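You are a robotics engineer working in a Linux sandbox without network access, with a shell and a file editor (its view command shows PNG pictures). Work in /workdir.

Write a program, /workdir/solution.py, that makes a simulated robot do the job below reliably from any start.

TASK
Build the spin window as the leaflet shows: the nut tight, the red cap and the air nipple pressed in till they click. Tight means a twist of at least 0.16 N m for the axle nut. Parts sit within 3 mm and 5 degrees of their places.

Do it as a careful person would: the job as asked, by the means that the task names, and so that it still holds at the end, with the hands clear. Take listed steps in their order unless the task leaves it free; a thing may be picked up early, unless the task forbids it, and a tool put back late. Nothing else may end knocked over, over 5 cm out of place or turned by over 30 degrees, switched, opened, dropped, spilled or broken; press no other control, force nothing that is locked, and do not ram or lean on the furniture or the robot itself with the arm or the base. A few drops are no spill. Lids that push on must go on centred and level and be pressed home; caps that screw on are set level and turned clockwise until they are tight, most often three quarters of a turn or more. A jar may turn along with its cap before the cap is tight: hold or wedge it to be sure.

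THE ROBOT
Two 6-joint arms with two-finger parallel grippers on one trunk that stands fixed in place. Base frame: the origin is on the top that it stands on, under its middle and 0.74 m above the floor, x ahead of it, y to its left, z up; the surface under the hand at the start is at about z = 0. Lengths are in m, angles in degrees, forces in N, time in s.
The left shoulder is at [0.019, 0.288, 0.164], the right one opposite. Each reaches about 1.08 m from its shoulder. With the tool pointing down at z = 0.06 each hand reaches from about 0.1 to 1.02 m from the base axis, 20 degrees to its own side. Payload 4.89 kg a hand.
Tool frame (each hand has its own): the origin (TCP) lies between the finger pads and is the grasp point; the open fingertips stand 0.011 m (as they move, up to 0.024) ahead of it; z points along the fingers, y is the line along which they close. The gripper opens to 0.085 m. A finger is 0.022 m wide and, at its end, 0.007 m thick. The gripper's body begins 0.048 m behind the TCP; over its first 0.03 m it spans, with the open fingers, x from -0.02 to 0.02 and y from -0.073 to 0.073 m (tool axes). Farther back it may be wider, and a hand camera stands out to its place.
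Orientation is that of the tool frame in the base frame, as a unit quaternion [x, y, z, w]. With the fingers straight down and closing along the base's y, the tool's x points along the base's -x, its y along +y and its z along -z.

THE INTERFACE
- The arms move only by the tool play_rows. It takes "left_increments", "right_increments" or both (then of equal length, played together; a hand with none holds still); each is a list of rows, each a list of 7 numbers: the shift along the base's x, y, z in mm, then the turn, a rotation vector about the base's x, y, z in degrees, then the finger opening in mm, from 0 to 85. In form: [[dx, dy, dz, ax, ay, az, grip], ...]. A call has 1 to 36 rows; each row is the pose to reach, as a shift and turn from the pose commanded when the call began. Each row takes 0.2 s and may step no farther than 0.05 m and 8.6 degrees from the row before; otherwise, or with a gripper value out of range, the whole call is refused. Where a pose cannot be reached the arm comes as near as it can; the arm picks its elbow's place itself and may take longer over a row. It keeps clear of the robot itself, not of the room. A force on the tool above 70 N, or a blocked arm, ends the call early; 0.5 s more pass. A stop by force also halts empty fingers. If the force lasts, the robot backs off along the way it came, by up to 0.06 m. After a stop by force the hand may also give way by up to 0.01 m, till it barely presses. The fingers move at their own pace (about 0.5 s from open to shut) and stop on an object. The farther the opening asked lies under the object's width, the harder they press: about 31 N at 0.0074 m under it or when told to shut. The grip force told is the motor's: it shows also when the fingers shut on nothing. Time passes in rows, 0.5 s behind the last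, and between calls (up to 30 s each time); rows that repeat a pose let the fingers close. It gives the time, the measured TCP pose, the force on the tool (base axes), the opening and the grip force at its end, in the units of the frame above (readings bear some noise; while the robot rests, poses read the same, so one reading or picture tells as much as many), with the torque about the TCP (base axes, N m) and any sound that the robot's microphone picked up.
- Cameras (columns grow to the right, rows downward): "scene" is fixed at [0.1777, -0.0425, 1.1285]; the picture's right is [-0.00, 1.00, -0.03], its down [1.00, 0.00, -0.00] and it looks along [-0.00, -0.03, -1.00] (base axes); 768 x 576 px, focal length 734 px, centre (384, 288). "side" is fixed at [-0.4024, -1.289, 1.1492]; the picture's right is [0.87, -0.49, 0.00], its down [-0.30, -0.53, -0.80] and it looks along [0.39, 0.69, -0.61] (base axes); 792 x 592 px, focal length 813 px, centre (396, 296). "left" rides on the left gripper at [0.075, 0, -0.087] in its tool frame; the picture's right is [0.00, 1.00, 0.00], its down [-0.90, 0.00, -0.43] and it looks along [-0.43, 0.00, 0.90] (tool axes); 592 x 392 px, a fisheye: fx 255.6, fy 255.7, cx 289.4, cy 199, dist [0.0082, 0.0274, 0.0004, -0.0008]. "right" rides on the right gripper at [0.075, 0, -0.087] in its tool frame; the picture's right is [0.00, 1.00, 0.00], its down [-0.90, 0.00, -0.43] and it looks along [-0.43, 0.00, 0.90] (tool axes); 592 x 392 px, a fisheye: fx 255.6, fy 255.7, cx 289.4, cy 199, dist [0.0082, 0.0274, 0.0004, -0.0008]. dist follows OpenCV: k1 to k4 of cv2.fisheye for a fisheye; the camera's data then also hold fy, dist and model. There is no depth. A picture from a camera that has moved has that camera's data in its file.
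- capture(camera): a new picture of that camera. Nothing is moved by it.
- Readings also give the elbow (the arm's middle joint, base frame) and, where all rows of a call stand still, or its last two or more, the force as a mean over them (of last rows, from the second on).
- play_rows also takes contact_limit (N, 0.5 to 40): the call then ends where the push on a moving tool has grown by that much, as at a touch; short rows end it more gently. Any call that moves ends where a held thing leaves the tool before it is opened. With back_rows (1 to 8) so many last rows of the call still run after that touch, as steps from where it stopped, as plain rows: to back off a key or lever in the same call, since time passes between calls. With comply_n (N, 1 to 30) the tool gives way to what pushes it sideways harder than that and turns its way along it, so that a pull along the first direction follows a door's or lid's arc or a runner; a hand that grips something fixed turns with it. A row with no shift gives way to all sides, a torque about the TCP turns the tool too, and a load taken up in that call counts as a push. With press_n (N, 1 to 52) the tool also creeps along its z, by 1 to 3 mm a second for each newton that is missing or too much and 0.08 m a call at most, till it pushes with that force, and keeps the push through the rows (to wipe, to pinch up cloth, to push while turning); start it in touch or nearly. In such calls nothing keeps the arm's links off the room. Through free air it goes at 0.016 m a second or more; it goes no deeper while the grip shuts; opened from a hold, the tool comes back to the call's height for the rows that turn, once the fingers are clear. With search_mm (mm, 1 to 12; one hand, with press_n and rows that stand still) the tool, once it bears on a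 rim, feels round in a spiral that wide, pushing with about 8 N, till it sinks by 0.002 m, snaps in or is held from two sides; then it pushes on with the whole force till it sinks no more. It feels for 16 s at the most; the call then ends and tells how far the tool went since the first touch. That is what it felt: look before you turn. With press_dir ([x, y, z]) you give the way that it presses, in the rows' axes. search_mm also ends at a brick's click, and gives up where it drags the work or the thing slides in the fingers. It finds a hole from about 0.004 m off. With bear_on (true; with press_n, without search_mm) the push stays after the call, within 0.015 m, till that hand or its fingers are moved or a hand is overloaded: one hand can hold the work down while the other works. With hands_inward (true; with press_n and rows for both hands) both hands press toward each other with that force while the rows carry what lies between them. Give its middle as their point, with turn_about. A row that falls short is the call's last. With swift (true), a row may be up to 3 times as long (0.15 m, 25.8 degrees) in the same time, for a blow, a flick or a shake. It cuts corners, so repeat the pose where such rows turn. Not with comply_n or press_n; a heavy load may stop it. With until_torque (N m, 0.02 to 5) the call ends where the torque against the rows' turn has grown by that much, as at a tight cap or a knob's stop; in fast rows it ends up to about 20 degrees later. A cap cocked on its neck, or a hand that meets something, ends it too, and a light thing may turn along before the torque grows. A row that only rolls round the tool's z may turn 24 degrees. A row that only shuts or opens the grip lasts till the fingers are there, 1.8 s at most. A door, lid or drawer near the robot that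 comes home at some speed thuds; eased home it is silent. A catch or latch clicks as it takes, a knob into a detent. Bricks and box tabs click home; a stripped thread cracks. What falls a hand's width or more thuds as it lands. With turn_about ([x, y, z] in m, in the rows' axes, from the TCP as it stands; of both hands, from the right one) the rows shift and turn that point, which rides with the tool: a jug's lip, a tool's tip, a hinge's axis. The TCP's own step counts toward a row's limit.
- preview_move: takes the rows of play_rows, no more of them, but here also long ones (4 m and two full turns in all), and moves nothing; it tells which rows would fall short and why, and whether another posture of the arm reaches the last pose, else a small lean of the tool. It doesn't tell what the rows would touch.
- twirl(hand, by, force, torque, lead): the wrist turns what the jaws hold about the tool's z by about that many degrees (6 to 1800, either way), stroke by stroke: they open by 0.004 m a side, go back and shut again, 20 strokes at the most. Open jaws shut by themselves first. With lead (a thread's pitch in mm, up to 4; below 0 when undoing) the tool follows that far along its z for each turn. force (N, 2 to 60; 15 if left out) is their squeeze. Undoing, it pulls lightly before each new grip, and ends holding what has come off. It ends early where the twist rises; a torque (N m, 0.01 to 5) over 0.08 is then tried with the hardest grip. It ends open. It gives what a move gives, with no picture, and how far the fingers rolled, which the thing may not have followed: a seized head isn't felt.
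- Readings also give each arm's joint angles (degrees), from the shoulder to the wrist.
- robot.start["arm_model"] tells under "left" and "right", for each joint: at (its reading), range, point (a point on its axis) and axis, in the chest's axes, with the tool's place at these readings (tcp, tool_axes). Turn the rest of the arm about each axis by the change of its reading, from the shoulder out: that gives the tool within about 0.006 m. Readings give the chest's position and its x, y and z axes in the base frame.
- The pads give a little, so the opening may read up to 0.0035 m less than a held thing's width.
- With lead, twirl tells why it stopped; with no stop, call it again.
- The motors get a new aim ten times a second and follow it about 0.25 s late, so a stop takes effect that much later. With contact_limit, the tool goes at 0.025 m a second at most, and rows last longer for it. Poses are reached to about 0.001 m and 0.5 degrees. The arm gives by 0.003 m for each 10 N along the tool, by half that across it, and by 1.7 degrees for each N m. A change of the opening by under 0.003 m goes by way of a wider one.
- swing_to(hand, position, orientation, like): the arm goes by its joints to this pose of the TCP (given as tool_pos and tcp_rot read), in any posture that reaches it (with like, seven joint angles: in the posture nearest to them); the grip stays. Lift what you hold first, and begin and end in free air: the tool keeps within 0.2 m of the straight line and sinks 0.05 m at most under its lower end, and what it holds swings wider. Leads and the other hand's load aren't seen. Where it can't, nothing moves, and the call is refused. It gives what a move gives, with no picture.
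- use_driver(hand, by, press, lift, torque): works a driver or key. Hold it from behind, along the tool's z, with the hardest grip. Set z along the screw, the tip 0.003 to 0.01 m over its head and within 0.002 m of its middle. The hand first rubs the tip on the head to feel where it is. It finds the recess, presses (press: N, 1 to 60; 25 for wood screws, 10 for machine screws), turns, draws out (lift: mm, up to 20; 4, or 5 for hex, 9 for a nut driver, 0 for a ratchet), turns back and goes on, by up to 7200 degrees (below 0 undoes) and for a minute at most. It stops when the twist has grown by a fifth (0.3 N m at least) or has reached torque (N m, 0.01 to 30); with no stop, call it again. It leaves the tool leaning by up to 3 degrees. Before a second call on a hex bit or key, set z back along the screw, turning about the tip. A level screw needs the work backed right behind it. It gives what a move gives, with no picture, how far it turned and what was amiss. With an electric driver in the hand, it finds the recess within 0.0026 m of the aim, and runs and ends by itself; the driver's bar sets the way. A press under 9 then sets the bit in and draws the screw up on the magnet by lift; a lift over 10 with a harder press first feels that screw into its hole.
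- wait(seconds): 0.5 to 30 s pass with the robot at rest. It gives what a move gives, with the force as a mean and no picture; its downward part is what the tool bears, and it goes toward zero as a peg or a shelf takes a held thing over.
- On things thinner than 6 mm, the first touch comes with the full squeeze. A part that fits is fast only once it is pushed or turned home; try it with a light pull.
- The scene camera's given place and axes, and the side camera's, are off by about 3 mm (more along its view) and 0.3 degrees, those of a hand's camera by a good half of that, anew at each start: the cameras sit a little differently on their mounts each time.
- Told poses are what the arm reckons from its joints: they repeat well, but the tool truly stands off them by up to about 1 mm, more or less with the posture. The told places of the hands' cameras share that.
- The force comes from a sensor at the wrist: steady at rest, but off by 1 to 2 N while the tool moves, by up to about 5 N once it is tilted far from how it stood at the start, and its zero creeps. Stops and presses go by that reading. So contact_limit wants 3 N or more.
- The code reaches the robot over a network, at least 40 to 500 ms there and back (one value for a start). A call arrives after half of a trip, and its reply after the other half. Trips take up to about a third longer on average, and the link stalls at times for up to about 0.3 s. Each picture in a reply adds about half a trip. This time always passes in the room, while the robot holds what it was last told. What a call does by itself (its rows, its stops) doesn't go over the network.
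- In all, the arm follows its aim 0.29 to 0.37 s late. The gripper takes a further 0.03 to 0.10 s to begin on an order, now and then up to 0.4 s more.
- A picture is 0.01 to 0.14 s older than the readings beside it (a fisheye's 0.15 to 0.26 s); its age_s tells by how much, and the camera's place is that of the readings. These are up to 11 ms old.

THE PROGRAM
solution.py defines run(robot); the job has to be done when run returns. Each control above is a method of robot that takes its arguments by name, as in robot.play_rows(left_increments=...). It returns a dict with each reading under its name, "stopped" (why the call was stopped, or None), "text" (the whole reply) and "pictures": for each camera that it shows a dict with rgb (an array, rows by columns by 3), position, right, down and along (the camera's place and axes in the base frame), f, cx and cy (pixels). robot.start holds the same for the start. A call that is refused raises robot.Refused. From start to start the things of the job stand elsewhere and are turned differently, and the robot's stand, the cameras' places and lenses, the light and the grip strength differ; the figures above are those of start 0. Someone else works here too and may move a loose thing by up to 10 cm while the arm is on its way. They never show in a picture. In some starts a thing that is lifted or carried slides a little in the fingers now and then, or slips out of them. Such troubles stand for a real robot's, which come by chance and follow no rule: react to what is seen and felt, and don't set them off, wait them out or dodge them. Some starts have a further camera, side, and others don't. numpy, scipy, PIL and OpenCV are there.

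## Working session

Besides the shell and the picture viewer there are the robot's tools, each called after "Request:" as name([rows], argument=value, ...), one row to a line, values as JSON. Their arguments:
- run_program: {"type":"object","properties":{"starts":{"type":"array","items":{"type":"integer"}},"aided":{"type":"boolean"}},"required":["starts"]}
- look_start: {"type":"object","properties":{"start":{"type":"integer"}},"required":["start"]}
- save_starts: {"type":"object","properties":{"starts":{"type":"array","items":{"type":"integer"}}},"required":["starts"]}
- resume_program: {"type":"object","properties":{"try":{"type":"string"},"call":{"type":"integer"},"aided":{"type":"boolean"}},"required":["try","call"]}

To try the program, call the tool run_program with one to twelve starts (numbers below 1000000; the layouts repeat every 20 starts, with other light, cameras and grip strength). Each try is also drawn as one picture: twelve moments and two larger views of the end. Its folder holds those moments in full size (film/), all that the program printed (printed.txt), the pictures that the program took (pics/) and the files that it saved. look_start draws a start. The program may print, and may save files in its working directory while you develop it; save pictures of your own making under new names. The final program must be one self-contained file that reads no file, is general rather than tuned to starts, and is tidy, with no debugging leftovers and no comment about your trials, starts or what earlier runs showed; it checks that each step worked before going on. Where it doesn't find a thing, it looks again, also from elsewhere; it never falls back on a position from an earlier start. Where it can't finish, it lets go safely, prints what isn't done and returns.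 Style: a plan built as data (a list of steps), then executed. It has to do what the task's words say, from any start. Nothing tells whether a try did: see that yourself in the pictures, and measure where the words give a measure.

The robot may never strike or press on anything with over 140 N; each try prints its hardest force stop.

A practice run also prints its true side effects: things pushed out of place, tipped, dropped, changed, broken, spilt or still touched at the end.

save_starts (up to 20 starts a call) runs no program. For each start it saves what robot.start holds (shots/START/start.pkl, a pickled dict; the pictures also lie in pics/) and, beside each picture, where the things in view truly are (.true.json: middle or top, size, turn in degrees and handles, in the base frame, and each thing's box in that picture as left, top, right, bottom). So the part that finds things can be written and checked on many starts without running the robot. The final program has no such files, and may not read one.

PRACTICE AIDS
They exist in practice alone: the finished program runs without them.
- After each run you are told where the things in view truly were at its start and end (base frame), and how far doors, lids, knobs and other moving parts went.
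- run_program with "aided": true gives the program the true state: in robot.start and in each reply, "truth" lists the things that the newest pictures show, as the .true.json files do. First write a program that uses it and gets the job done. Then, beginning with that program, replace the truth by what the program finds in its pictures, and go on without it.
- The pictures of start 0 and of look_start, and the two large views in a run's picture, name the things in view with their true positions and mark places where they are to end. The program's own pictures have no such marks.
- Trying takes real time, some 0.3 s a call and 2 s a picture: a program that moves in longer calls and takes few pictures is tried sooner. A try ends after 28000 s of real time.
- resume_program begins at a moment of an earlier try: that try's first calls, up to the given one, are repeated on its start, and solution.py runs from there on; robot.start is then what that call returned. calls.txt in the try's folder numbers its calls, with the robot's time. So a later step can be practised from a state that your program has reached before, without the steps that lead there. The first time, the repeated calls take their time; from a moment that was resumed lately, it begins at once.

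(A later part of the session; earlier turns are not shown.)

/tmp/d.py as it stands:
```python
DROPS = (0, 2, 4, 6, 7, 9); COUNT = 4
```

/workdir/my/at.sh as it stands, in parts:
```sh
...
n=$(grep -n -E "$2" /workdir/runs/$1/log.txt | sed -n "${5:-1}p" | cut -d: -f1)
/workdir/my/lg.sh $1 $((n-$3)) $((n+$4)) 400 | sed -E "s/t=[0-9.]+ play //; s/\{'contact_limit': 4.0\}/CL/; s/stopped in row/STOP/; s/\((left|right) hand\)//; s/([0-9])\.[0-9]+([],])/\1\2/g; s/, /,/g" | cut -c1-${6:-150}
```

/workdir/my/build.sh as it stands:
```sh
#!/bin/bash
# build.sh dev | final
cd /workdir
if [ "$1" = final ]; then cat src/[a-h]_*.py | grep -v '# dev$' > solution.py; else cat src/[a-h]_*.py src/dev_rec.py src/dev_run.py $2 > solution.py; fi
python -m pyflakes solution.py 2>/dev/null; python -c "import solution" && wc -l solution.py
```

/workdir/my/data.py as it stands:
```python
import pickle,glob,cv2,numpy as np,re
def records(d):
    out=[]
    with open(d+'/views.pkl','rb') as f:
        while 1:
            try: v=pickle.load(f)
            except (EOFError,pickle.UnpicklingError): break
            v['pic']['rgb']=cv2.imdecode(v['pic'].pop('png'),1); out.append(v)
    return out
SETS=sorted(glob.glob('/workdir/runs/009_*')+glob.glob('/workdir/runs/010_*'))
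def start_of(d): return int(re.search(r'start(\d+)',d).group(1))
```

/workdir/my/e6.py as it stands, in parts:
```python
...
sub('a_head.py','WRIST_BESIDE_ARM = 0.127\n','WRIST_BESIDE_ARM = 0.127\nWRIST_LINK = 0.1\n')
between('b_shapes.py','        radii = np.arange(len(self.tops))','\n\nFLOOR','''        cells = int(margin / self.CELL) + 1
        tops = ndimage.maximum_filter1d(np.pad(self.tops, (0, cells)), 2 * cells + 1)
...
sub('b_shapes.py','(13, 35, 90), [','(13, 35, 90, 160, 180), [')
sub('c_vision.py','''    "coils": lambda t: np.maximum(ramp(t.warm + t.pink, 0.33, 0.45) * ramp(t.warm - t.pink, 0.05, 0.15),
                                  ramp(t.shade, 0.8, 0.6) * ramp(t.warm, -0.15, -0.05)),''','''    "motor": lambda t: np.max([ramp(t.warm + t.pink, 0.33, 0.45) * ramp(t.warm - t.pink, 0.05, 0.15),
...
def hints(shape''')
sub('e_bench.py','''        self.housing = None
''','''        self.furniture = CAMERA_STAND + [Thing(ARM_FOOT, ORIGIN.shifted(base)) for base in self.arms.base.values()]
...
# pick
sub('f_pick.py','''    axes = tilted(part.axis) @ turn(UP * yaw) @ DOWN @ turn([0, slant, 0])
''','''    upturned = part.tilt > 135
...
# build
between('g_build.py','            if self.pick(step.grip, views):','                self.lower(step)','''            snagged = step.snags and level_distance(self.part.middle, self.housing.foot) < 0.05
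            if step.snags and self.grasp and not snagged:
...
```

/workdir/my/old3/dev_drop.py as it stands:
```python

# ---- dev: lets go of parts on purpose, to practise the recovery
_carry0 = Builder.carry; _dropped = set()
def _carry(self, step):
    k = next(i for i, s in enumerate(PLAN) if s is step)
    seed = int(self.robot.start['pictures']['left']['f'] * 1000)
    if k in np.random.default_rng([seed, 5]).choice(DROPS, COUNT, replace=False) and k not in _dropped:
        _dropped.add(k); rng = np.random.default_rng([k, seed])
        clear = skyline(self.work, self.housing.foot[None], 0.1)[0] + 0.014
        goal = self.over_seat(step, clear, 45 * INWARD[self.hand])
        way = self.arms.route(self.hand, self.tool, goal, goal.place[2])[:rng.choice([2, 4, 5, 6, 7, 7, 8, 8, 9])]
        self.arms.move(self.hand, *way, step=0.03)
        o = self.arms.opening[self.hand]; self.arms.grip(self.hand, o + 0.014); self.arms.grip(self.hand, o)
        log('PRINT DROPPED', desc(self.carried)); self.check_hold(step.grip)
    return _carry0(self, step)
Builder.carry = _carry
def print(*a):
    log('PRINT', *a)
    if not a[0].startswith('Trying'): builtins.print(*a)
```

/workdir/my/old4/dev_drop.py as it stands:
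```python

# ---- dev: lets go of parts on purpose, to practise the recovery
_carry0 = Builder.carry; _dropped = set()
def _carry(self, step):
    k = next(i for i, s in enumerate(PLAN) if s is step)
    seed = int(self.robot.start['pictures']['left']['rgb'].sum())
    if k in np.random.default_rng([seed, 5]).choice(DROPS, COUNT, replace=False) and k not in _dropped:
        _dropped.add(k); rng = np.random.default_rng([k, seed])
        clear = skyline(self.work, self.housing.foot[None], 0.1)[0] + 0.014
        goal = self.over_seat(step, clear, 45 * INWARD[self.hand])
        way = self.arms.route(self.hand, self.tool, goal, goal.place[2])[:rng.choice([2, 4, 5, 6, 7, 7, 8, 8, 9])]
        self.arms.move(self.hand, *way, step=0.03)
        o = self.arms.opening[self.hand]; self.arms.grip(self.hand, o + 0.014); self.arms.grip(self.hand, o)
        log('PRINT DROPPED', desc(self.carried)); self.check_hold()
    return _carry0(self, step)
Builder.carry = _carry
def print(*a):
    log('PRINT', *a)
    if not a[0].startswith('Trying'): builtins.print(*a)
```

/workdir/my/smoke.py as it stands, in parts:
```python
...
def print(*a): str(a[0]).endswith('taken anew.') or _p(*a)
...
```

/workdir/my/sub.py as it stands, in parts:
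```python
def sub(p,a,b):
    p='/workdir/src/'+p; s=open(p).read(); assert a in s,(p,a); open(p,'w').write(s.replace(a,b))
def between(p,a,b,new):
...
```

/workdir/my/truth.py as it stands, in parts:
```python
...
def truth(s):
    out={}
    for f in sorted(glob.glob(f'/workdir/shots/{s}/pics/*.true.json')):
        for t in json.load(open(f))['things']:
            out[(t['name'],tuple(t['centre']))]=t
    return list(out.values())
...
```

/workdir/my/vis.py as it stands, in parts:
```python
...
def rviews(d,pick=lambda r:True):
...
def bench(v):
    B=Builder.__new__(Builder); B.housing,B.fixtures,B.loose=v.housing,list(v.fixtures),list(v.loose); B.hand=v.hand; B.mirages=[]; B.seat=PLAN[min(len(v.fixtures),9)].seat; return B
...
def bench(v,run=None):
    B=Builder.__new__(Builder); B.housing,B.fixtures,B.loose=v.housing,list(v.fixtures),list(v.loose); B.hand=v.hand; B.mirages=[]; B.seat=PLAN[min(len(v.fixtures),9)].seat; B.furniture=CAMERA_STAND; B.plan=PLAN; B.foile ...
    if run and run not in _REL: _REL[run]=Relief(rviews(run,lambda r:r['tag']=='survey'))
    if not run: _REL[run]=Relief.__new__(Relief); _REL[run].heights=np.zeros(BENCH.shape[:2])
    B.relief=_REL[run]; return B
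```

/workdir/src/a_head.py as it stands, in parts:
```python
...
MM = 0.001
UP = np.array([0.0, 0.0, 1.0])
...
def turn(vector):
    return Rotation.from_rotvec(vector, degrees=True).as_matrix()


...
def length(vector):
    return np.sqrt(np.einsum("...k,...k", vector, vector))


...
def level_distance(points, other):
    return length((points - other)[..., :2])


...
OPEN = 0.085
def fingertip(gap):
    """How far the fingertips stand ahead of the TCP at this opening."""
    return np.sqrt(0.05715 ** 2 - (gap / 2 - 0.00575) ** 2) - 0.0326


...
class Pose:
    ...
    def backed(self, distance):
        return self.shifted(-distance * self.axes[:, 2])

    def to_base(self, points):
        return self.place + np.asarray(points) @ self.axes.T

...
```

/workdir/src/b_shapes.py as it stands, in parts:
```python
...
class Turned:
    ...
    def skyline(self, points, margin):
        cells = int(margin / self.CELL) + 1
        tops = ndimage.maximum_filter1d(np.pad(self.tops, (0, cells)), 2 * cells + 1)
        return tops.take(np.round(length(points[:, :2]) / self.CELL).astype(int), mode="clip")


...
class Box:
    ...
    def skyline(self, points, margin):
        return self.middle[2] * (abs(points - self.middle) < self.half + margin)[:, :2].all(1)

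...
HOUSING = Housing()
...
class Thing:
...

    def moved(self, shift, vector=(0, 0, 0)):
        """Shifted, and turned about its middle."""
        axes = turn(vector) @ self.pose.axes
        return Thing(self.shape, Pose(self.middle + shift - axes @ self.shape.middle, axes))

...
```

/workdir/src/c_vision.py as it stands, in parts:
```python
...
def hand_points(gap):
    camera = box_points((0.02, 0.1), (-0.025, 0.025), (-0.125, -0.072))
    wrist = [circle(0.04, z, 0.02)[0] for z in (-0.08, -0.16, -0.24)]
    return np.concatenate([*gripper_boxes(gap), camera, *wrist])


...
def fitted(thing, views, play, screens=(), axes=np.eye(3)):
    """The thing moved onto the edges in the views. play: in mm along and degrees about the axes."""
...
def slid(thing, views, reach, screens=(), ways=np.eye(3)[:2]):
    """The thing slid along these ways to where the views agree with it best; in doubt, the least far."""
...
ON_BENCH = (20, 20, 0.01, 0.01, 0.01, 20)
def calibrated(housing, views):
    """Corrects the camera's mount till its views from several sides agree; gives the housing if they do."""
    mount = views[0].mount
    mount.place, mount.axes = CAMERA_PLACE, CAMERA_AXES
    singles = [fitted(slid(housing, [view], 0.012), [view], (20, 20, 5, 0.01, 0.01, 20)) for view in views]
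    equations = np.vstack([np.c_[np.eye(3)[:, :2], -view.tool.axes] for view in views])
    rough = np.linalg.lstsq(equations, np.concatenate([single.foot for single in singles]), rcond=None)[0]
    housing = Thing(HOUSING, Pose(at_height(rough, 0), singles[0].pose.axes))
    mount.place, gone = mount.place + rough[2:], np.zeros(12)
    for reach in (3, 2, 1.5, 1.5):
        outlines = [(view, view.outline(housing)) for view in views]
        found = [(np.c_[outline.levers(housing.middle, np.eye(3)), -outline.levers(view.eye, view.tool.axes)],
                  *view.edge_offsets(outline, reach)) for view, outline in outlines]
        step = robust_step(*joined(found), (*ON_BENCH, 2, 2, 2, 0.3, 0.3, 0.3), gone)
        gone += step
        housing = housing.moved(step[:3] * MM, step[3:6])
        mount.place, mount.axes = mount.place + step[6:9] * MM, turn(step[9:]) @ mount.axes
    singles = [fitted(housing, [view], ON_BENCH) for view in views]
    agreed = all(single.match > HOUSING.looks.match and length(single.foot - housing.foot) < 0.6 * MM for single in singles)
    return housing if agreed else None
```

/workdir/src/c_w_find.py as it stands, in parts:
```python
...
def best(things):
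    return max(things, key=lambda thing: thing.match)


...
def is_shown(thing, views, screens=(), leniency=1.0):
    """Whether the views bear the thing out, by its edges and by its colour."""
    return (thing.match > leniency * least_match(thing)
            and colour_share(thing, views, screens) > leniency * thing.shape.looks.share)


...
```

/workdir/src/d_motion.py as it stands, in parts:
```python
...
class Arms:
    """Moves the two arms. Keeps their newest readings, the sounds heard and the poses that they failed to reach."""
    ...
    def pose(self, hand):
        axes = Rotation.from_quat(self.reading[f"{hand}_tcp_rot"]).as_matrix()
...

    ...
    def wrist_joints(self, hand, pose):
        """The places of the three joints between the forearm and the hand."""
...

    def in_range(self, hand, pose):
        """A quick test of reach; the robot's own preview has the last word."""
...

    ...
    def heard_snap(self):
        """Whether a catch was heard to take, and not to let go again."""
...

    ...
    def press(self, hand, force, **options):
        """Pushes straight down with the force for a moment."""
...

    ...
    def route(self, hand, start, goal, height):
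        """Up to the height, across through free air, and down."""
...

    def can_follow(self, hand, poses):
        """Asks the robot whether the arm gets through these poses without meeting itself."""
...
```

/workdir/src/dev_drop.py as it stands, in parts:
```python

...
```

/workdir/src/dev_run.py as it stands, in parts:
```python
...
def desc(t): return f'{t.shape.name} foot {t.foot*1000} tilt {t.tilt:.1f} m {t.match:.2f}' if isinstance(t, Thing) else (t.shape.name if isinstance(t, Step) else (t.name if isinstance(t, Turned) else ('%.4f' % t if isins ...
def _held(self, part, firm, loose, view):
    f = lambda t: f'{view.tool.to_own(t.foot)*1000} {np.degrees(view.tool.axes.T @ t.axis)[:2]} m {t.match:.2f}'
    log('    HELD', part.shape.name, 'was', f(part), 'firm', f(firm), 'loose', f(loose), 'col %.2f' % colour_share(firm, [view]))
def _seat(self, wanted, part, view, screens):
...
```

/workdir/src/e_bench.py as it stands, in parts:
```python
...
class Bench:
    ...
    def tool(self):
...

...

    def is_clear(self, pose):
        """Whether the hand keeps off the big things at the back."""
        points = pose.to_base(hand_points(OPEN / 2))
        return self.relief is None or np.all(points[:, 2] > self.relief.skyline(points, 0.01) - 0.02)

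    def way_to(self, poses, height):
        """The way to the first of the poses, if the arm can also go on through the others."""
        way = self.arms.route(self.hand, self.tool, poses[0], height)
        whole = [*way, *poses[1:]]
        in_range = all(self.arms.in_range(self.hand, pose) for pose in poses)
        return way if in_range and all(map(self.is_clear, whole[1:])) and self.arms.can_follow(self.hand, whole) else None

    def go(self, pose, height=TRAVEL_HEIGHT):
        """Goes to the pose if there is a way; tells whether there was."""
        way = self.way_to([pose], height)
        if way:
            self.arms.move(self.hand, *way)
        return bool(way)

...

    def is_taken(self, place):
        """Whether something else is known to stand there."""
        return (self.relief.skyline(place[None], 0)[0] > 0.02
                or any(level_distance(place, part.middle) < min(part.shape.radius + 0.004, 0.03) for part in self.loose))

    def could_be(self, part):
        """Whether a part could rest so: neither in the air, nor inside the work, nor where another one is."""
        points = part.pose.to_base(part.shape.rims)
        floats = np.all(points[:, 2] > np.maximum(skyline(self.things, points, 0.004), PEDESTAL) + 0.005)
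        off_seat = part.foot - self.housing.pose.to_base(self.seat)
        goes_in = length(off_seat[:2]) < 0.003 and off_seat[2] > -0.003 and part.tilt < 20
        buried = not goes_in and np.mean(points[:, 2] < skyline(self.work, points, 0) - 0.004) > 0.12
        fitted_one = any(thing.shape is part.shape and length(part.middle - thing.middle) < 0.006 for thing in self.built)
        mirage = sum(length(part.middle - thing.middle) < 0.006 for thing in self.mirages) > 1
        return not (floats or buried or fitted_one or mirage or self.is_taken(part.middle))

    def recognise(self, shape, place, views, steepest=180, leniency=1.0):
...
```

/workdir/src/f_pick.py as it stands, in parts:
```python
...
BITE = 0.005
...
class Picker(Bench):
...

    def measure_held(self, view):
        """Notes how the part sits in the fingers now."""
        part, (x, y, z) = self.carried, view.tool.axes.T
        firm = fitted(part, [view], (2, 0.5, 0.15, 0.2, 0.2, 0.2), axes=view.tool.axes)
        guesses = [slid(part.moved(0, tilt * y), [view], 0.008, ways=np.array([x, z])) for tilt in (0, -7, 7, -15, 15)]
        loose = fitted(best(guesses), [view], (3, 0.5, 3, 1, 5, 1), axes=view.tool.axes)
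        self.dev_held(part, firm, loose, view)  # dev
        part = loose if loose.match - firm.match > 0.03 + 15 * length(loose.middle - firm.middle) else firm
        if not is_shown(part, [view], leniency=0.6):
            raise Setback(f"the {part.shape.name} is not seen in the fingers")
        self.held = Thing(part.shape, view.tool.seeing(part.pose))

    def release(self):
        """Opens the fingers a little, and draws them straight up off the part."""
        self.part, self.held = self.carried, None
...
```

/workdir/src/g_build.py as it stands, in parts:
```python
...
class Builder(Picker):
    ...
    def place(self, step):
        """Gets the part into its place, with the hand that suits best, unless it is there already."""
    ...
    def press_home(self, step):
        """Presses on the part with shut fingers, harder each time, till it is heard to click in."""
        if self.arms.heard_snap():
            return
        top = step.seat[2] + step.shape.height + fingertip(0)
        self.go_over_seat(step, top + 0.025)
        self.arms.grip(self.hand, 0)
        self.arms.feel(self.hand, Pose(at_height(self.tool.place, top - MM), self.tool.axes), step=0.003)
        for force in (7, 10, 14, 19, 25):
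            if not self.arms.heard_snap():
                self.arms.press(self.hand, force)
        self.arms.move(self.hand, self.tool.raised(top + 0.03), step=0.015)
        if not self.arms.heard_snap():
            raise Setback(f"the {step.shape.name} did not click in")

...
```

View /workdir/my/o.png

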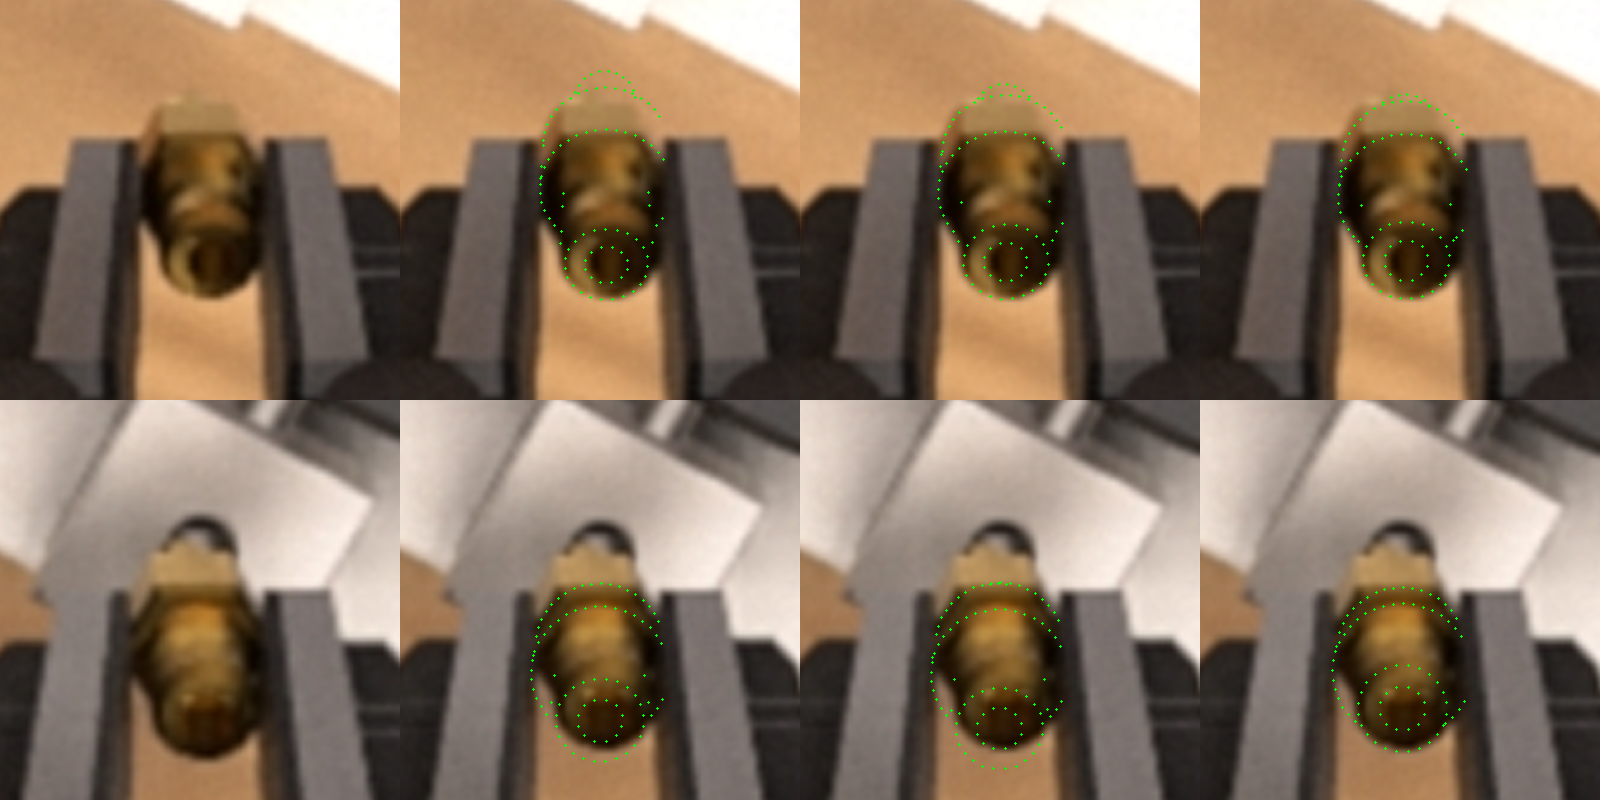

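```bash
cd /workdir; for r in 120 121 122 124 125 127; do grep -B3 -A0 "heard: snap" runs/017_start$r/log.txt | grep -E "contact_limit|press_n" | sed -E "s/t=[0-9.]+ play //; s/\{'contact_limit': 4.0\}/CL/; s/, 'press_dir': \[0, 0, -1\]//; s/8x\[[^]]*\]//; s/Tz.* g / g /" | cut -c1-170; echo; done
```

```text
  #504 r 5x[-0.6, 0.2, -14.0, -0.0, -0.0, -0.0, 28.0] CL -> [292.2, -29.6, 104.8] F [-0.3, 0.6, 1.0]  g 35.5 34.2 stopped in row 5 (right hand): touch
  #587 r 10x[0.0, 0.0, -25.8, 0.0, 0.0, 0.0, 0.0] CL -> [200.7, -49.9, 87.0] F [-0.2, 0.3, 0.2]  g 0.0 32.7 heard: snap stopped in row 10 (right hand): touch

  #502 l 10x[0.0, 0.0, -26.0, -0.0, 0.0, 0.0, 0.0] CL -> [188.8, -131.4, 120.1] F [-0.2, -0.1, 0.6]  g 0.0 11.0 stopped in row 10 (left hand): touch
  #503 l  {'press_n': 7} -> [188.9, -131.9, 119.8] F [-1.1, 1.4, 7.2]  g 0.0 10.9
  #504 l  {'press_n': 10} -> [188.6, -131.7, 119.0] F [-0.7, 2.5, 10.4]  g 0.0 11.5 heard: snap
  #589 r 10x[0.0, 0.0, -25.2, 0.0, -0.0, -0.0, 0.0] CL -> [93.4, -140.5, 85.8] F [0.5, -1.2, 0.2]  g 0.0 11.0 heard: snap stopped in row 10 (right hand): touch

  #453 l 5x[0.4, -0.6, -13.7, 0.1, 0.0, 0.0, 28.0] CL -> [208.3, -18.4, 104.2] F [0.3, -0.9, 1.2]  g 35.7 33.8 stopped in row 5 (left hand): touch
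  #538 r 10x[0.0, 0.0, -26.6, -0.0, -0.0, 0.0, 0.0] CL -> [303.3, -16.3, 87.0] F [0.3, 0.5, 0.3]  g 0.0 28.1 heard: snap stopped in row 10 (right hand): touch

  #446 l 3x[0.2, -0.0, -4.8, 0.0, -0.2, -0.0, 28.0] CL -> [333.2, -69.6, 116.7] F [-0.4, 0.6, 0.0]  g 36.0 25.3
  #447 l 5x[0.5, -0.0, -13.8, 0.2, 0.2, 0.0, 28.0] CL -> [333.8, -69.8, 112.4] F [0.0, 0.1, -0.4]  g 36.0 25.4 stopped in row 4 (left hand): touch
  #448 l  {'press_n': 8, 'search_mm': 2.5} -> [333.6, -69.6, 103.4] F [-0.3, 0.1, 0.4]  g 36.0 24.7 the left tool went since the first touch: [-0.0002, 0.0002, -0.0009] h
  #532 r 10x[0.0, 0.0, -25.6, 0.0, -0.0, 0.0, 0.0] CL -> [324.4, 24.7, 86.8] F [0.7, -0.4, 3.2]  g 0.0 21.7
  #533 r  {'press_n': 7} -> [324.3, 24.4, 85.7] F [-0.7, -1.3, 8.4]  g 0.0 21.2 heard: snap

  #462 l 10x[0.0, 0.0, -25.6, 0.0, 0.0, 0.0, 0.0] CL -> [263.3, -78.6, 121.0] F [-0.1, 1.1, 0.9]  g 0.0 14.1 stopped in row 10 (left hand): touch
  #463 l  {'press_n': 7} -> [263.4, -78.8, 120.8] F [-0.6, 1.1, 7.3]  g 0.0 14.0
  #464 l  {'press_n': 10} -> [263.4, -78.9, 120.7] F [-1.6, 2.2, 10.0]  g 0.0 14.5
  #465 l  {'press_n': 14} -> [263.3, -78.6, 119.8] F [-2.1, 3.6, 15.0]  g 0.0 14.2 heard: snap
  #582 r 10x[0.0, 0.0, -26.5, 0.0, 0.0, -0.0, 0.0] CL -> [351.7, -110.4, 86.2] F [-0.2, -0.4, 1.3]  g 0.0 15.3 heard: snap stopped in row 10 (right hand): touch

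  #517 l 10x[0.0, 0.0, -26.3, 0.0, 0.0, 0.0, 0.0] CL -> [308.0, 23.5, 120.1] F [-0.3, 0.2, 1.4]  g 0.0 22.3 stopped in row 10 (left hand): touch
  #518 l  {'press_n': 7} -> [308.1, 23.5, 119.8] F [-1.8, 1.1, 7.9]  g 0.0 22.2
  #519 l  {'press_n': 10} -> [308.1, 23.5, 119.8] F [-2.1, 1.2, 8.9]  g 0.0 21.9
  #520 l  {'press_n': 14} -> [308.2, 23.6, 119.1] F [-2.6, 1.9, 13.3]  g 0.0 22.1 heard: snap
  #604 r 10x[0.0, 0.0, -25.7, 0.0, 0.0, -0.0, 0.0] CL -> [393.1, -18.4, 86.4] F [2.5, 0.6, 0.9]  g 0.0 24.6 heard: snap stopped in row 10 (right hand): touch
```

```bash
cd /workdir/my; cat > t34.py <<'E'
from vis import *
V=rviews('017_start129',lambda r:r['n'] in (640,))
v=V[0]; B=bench(v,'017_start129')
A=Arms.__new__(Arms); A.base={'left':np.array([.06,.42,0]),'right':np.array([.06,-.42,0])}
J=A.wrist_joints('right',v.tool); print(J, B.relief.skyline(J,0), B.relief.skyline(J,0.05))
for y in (-0.1,0,0.05,0.1,0.15,0.2,0.25): print(y,B.relief.skyline(np.array([[x,y,0] for x in np.arange(0.44,0.68,0.02)]),0))
from truth import truth
for t in truth(9): 
    if 'leaf' in t['name'] or 'shirt' in t['name']: print(t)
E
python t34.py; cat truth.py
```

```text
[[0.54 0.2  0.19]
 [0.5  0.17 0.28]
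 [0.59 0.07 0.28]] [0.07 0.02 0.15] [0.15 0.1  0.23]
-0.1 [0.   0.   0.   0.02 0.05 0.08 0.11 0.14 0.17 0.2  0.23 0.25 0.25]
0 [0.   0.   0.   0.02 0.05 0.08 0.11 0.14 0.17 0.2  0.23 0.25 0.25]
0.05 [0.   0.   0.   0.01 0.04 0.07 0.1  0.13 0.16 0.19 0.22 0.25 0.25]
0.1 [0.   0.   0.   0.01 0.04 0.07 0.1  0.13 0.16 0.19 0.22 0.25 0.25]
0.15 [0.   0.   0.   0.01 0.04 0.07 0.1  0.13 0.16 0.19 0.22 0.25 0.25]
0.2 [0.   0.   0.   0.01 0.04 0.07 0.1  0.13 0.16 0.19 0.22 0.25 0.25]
0.25 [0.   0.   0.   0.01 0.04 0.07 0.1  0.13 0.16 0.19 0.22 0.25 0.25]
{'name': 'grey t-shirt', 'centre': [0.564, 0.452, 0.054], 'corners': [[0.485, 0.517, 0.06], [0.461, 0.362, 0.026], [0.656, 0.354, 0.003], [0.66, 0.495, 0.016]], 'top_z': 0.155, 'own_corners': [[0.535, 0.364, 0.002], [0.553, 0.412, 0.001], [0.626, 0.349, 0.017], [0.607, 0.379, 0.005]], 'lies_open': 0.1, 'neck': [0.569, 0.481, 0.098], 'box': [286, 179, 385, 279]}
{'name': 'leaflet', 'centre': [0.583, 0.088, 0.133], 'size': [0.42, 0.193, 0.265], 'yaw': -90.0, 'tilt': 0, 'foot_top_z': [0.0, 0.265], 'box': [363, 153, 588, 387]}
{'name': 'blue t-shirt', 'centre': [0.569, -0.343, 0.044], 'corners': [[0.455, -0.242, 0.039], [0.47, -0.437, 0.002], [0.656, -0.415, 0.047], [0.627, -0.235, 0.013]], 'top_z': 0.142, 'own_corners': [[0.568, -0.22, 0.002], [0.576, -0.362, 0.001], [0.473, -0.242, 0.001], [0.626, -0.272, 0.001]], 'lies_open': 0.13, 'neck': [0.535, -0.48, 0.005], 'box': [580, 340, 742, 483]}
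import json,glob,pickle
def truth(s):
    out={}
    for f in sorted(glob.glob(f'/workdir/shots/{s}/pics/*.true.json')):
        for t in json.load(open(f))['things']:
            out[(t['name'],tuple(t['centre']))]=t
    return list(out.values())
if __name__=='__main__':
    names=['window housing','motor stator','ball bearing','bearing spacer','rotor','glass disc','guard ring','axle nut','hub cap','air nipple','leaflet']
    for n in names:
        print(n)
        print('  '+' | '.join(f"{s}:"+','.join(f"{int(t['centre'][0]*1000)} {int(t['centre'][1]*1000)} z{int(t['foot_top_z'][0]*1000)}"+(f" y{t['yaw']:.0f}" if n in('window housing','leaflet') else '')+(f" T{t['tilt']}" if t['tilt'] else '') for t in truth(s) if t['name']==n) for s in range(20)))
        print('  sizes',set(tuple(t['size']) for s in range(20) for t in truth(s) if t['name']==n))
    print(set(t['name'] for s in range(20) for t in truth(s)))
```

```bash
cd /workdir/my; cat sub.py; cat > /tmp/e.py <<'E'
import sys; sys.path.insert(0,'/workdir/my')
from sub import *
import os; os.chdir('/workdir/src')
s=open('f_pick.py').read()
a=s.index('    def measure_held'); b=s.index('        if not is_shown(part, [view], leniency=0.6)')
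s=s[:a]+'''    def measure_held(self, view):
        """Notes how the part sits in the fingers now: as before, slid down, or, if that is plain, swivelled too."""
        part, axes = self.carried, view.tool.axes
        lever = part.middle - view.tool.backed(BITE - fingertip(view.gap)).place

        def slipped(angle, play):
            guess = part.moved(turn(angle * axes[:, 1]) @ lever - lever, angle * axes[:, 1])
            return fitted(slid(guess, [view], 0.014, ways=[UP]), [view], (0.15, 0.5, 3, 0.5, play, 0.5), axes=axes)

        firm, sunk = fitted(part, [view], (2, 0.5, 0.15, 0.2, 0.2, 0.2), axes=axes), slipped(0, 0.2)
        swivelled = best([slipped(angle, 2) for angle in range(-25, 26, 5)])
        self.dev_held(part, firm, sunk, swivelled, view)  # dev
        part = (firm, sunk, swivelled)[np.argmax([firm.match + 0.02, sunk.match, 0.8 * swivelled.match])]
'''+s[b:]
open('f_pick.py','w').write(s)
s=open('dev_rec.py').read()
s=s.replace("def _held(self, part, firm, loose, view):","def _held(self, part, firm, sunk, loose, view):").replace("'firm', f(firm), 'loose'","'firm', f(firm), 'sunk', f(sunk), 'loose'")
open('dev_rec.py','w').write(s)
s=open('g_build.py').read()
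a='''            if not self.arms.heard_snap():
                self.arms.press(self.hand, force)
'''
assert a in s
s=s.replace(a,'''            if self.arms.heard_snap() or self.tool.place[2] < top - 0.005:
                break
            self.arms.press(self.hand, force)
''').replace('"""Presses on the part with shut fingers, harder each time, till it is heard to click in."""','"""Presses on the part with shut fingers, harder each time, till it clicks in or proves not to be there."""')
open('g_build.py','w').write(s)
s=open('e_bench.py').read()
a=s.index('    def is_clear'); b=s.index('    def go(self')
s=s[:a]+'''    def is_clear(self, pose):
        """Whether the hand and the wrist keep off the big things at the back."""
        if self.relief is None:
            return True
        hand, wrist = pose.to_base(hand_points(OPEN / 2)), self.arms.wrist_joints(self.hand, pose)
        return (np.all(hand[:, 2] > self.relief.skyline(hand, 0.01) - 0.02)
                and np.all(wrist[:, 2] > self.relief.skyline(wrist, 0.07) + 0.065))

    def way_to(self, poses, height):
        """The way to the first of the poses, if the arm can also go on through the others."""
        if not all(self.arms.in_range(self.hand, pose) for pose in poses):
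            return None
        way = self.arms.route(self.hand, self.tool, poses[0], height)
        whole = [*way, *poses[1:]]
        return way if all(map(self.is_clear, whole[1:])) and self.arms.can_follow(self.hand, whole) else None

'''+s[b:]
a=s.index('    def is_taken'); b=s.index('    def could_be')
s=s[:a]+'''    def is_taken(self, place):
        """Whether something else is known to stand there."""
        by_parts = [level_distance(place, part.middle) < min(part.shape.radius + 0.004, 0.03) for part in self.loose]
        return any(by_parts) or self.relief.skyline(place[None], 0)[0] > 0.02

'''+s[b:]
a='''        fitted_one = any(thing.shape is part.shape and length(part.middle - thing.middle) < 0.006 for thing in self.built)
        mirage = sum(length(part.middle - thing.middle) < 0.006 for thing in self.mirages) > 1
        return not (floats or buried or fitted_one or mirage or self.is_taken(part.middle))
'''
assert a in s
s=s.replace(a,'''        fitted_one, mirage = any(map(part.is_at, self.built)), sum(map(part.is_at, self.mirages)) > 1
        return not (floats or buried or fitted_one or mirage or self.is_taken(part.middle))
''')
open('e_bench.py','w').write(s)
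s=open('b_shapes.py').read()
a='''    def moved(self, shift'''
s=s.replace(a,'''    def is_at(self, other):
        return self.shape is other.shape and length(self.middle - other.middle) < 0.006

'''+a)
open('b_shapes.py','w').write(s)
s=open('c_vision.py').read()
a='''    singles = [fitted(housing, [view], ON_BENCH) for view in views]
    agreed = all(single.match > HOUSING.looks.match and length(single.foot - housing.foot) < 0.6 * MM for single in singles)
'''
assert a in s
s=s.replace(a,'''    fits = [fitted(housing, [view], ON_BENCH) for view in views]
    agreed = all(fit.match > HOUSING.looks.match and length(fit.foot - housing.foot) < 0.6 * MM for fit in fits)
''')
open('c_vision.py','w').write(s)
E
python /tmp/e.py; ./build.sh final; awk 'length>120{print FILENAME": "FNR}' ../src/[a-h]*.py; cat smoke.py
```

```text
def sub(p,a,b):
    p='/workdir/src/'+p; s=open(p).read(); assert a in s,(p,a); open(p,'w').write(s.replace(a,b))
def between(p,a,b,new):
    p='/workdir/src/'+p; s=open(p).read(); i=s.index(a); j=s.index(b,i) if b else len(s); open(p,'w').write(s[:i]+new+s[j:])
1677 solution.py
../src/dev_collect.py: 11
../src/dev_collect.py: 18
../src/dev_collect.py: 21
../src/dev_collect.py: 27
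../src/dev_collect.py: 29
../src/dev_collect.py: 31
../src/dev_rec.py: 5
../src/dev_rec.py: 18
../src/dev_rec.py: 29
../src/dev_rec.py: 33
../src/dev_rec.py: 40
../src/dev_rec.py: 44
../src/dev_rec.py: 45
../src/dev_run.py: 3
../src/dev_run.py: 6
../src/dev_run.py: 8
../src/dev_run.py: 10
"""Runs the plan against a kinematic mock with stubbed recognition: catches coding slips, not physics."""
from vis import *
import builtins
RUN=sys.argv[1] if len(sys.argv)>1 else '013_start70'
V=rviews(RUN,lambda r:r['n']<100); O=[v for v in V if v.tag=='survey']; last=V[-1]
class Mock:
    class Refused(Exception): pass
    def __init__(s):
        s.start={'arm_model':{'left':{'point':[[0.06,0.42,0]]},'right':{'point':[[0.06,-0.42,0]]}}}
        s.p={'left':Pose.down((.6,.1,.28),0),'right':Pose.down((.55,-.34,.3),0)}; s.g={h:.085 for h in HANDS}; s.width=0; s.n=0; s.rows=0
    def reply(s,text='',stopped=None):
        r={'text':text,'stopped':stopped,'chest position':[0,0,.164]}
        for h in HANDS: r.update({h+'_tool_pos':s.p[h].place,h+'_tcp_rot':Rotation.from_matrix(s.p[h].axes).as_quat(),h+'_finger_gap':s.g[h],h+'_force':[0,0,0],h+'_wrist_torque':[0,0,.3]})
        return r
    def wait(s,seconds): return s.reply()
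    def preview_move(s,**k): return s.reply()
    def capture(s,camera): return {'pictures':{camera:last.picture}}
    def play_rows(s,**k):
        h=[h for h in HANDS if h+'_increments' in k][0]; R=np.array(k[h+'_increments']); assert 1<=len(R)<=36; s.rows+=len(R)
        for a,b in zip(np.r_[np.zeros((1,7)),R],R):
            f=3 if k.get('swift') else 1
            assert length(a[:3]-b[:3])<=50*f and Rotation.from_matrix(turn(a[3:6])@turn(-b[3:6])).magnitude()<=np.radians(24 if 'until_torque' in k else 8.6*f),(a,b)
        s.p[h]=Pose(s.p[h].place+R[-1,:3]*MM,turn(R[-1,3:6])@s.p[h].axes); s.g[h]=max(R[-1,6]*MM,s.width if R[-1,6] else 0)
        return s.reply('heard snap' if 'press_n' in k else '','torque' if 'until_torque' in k else None)
M=Mock(); B=Builder(M,PLAN); B.relief=Relief(O); B.housing=last.housing; B.overview=O; B.arms.stand_back()
B.loose=[true_thing(t) for t in {(t['name'],tuple(t['centre'])):t for v in O for t in v.truth if t['name'] in SH and t['name']!='window housing'}.values()]
B.loose=[Thing(t.shape,t.pose) for t in B.loose]
rng=np.random.default_rng(int(sys.argv[2]) if len(sys.argv)>2 else 0)
T={SPACER:90,ROTOR:102,NUT:rng.choice([75,180]),CAP:180,NIPPLE:90,RING:15}
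B.loose=[Thing.resting(t.shape,t.middle,turn(T[t.shape]*heading(rng.uniform(0,360)))@UP,t.bottom) if t.shape in T else t for t in B.loose]
find_housing=lambda *a:None
B.check_last_part=lambda:None
B.recognise=lambda *a,**k:B.part
B.measure_held=lambda v:None; B.measure_housing=lambda *a:0.0; B.check_seat=lambda step:B.go_over_seat(step,0.11)
_take=B.take
def take(grasp): M.width=grasp.width; print('  take',B.hand,desc(B.part)[:-7],'lean %.0f'%length(grasp.pose.lean),'pinch'*(not grasp.exact)); _take(grasp)
B.take=take
_p=print
def print(*a): str(a[0]).endswith('taken anew.') or _p(*a)
for step in PLAN:
    if len(sys.argv)>3 and step.shape.name[-3:] not in sys.argv[3]: B.loose.remove(next(t for t in B.loose if t.shape is step.shape)) if 0 else B.loose.pop([t.shape for t in B.loose].index(step.shape)); B.fixtures.append(step.fixture)
    else: B.do(step)
B.withdraw(); print('ok rows',M.rows,'cpu %.0f'%time.process_time())
```

```bash
cd /workdir/my; cat > t35.py <<'E'
from vis import *
A=Arms.__new__(Arms); A.base={'left':np.array([.06,.42,0]),'right':np.array([.06,-.42,0])}
for d in sorted(glob.glob('/workdir/runs/01[567]_*')):
    d=d.split('/')[-1]
    V=rviews(d); B=bench(V[-1],d); B.arms=A; bad=[]
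    for v in V:
        B.hand=v.hand
        if not B.is_clear(v.tool): bad.append((v.n,v.tag.split('/')[-1],(v.tool.place*1000).round().tolist(),round(length(v.tool.lean))))
    if bad: print(d,len(bad),bad[:3])
E
python t35.py; python smoke.py | tail -5; grep -c leant ../runs/01[0-7]_*/log.txt | grep -v ":0"
```

```text
016_start105 36 [(204, 'look_round', [598.0, 18.0, 140.0], 0), (288, 'look_round', [563.0, -304.0, 139.0], 1), (349, 'look_round', [494.0, -209.0, 140.0], 0)]
016_start108 2 [(516, 'look_round', [520.0, 92.0, 139.0], 0), (520, 'look_round', [508.0, 115.0, 140.0], 0)]
016_start115 25 [(205, 'look_round', [562.0, 63.0, 140.0], 0), (209, 'look_round', [585.0, 78.0, 140.0], 0), (213, 'look_round', [573.0, 101.0, 140.0], 0)]
017_start129 1 [(640, 'correction', [395.0, 51.0, 73.0], 60)]
Trying again, as the hub cap has to be put down and taken anew.
  take right ub cap mid [140.  75.   5.] tilt 0 lean 0 
  take right d ring mid [ 395.  -437.    36.9] tilt 15 lean 15 
  take right nipple mid [445.  -19.    7.5] tilt 90 lean 33 
ok rows 2061 cpu 49
../runs/016_start100/log.txt:15
../runs/016_start110/log.txt:4
../runs/017_start129/log.txt:3
```

```bash
cd /workdir
echo "DROPS = (0,1,2,3,4,5,6,7,8,9); COUNT = 4" > /tmp/d.py; my/build.sh dev "src/dev_drop.py /tmp/d.py"
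```

```text
1784 solution.py
```

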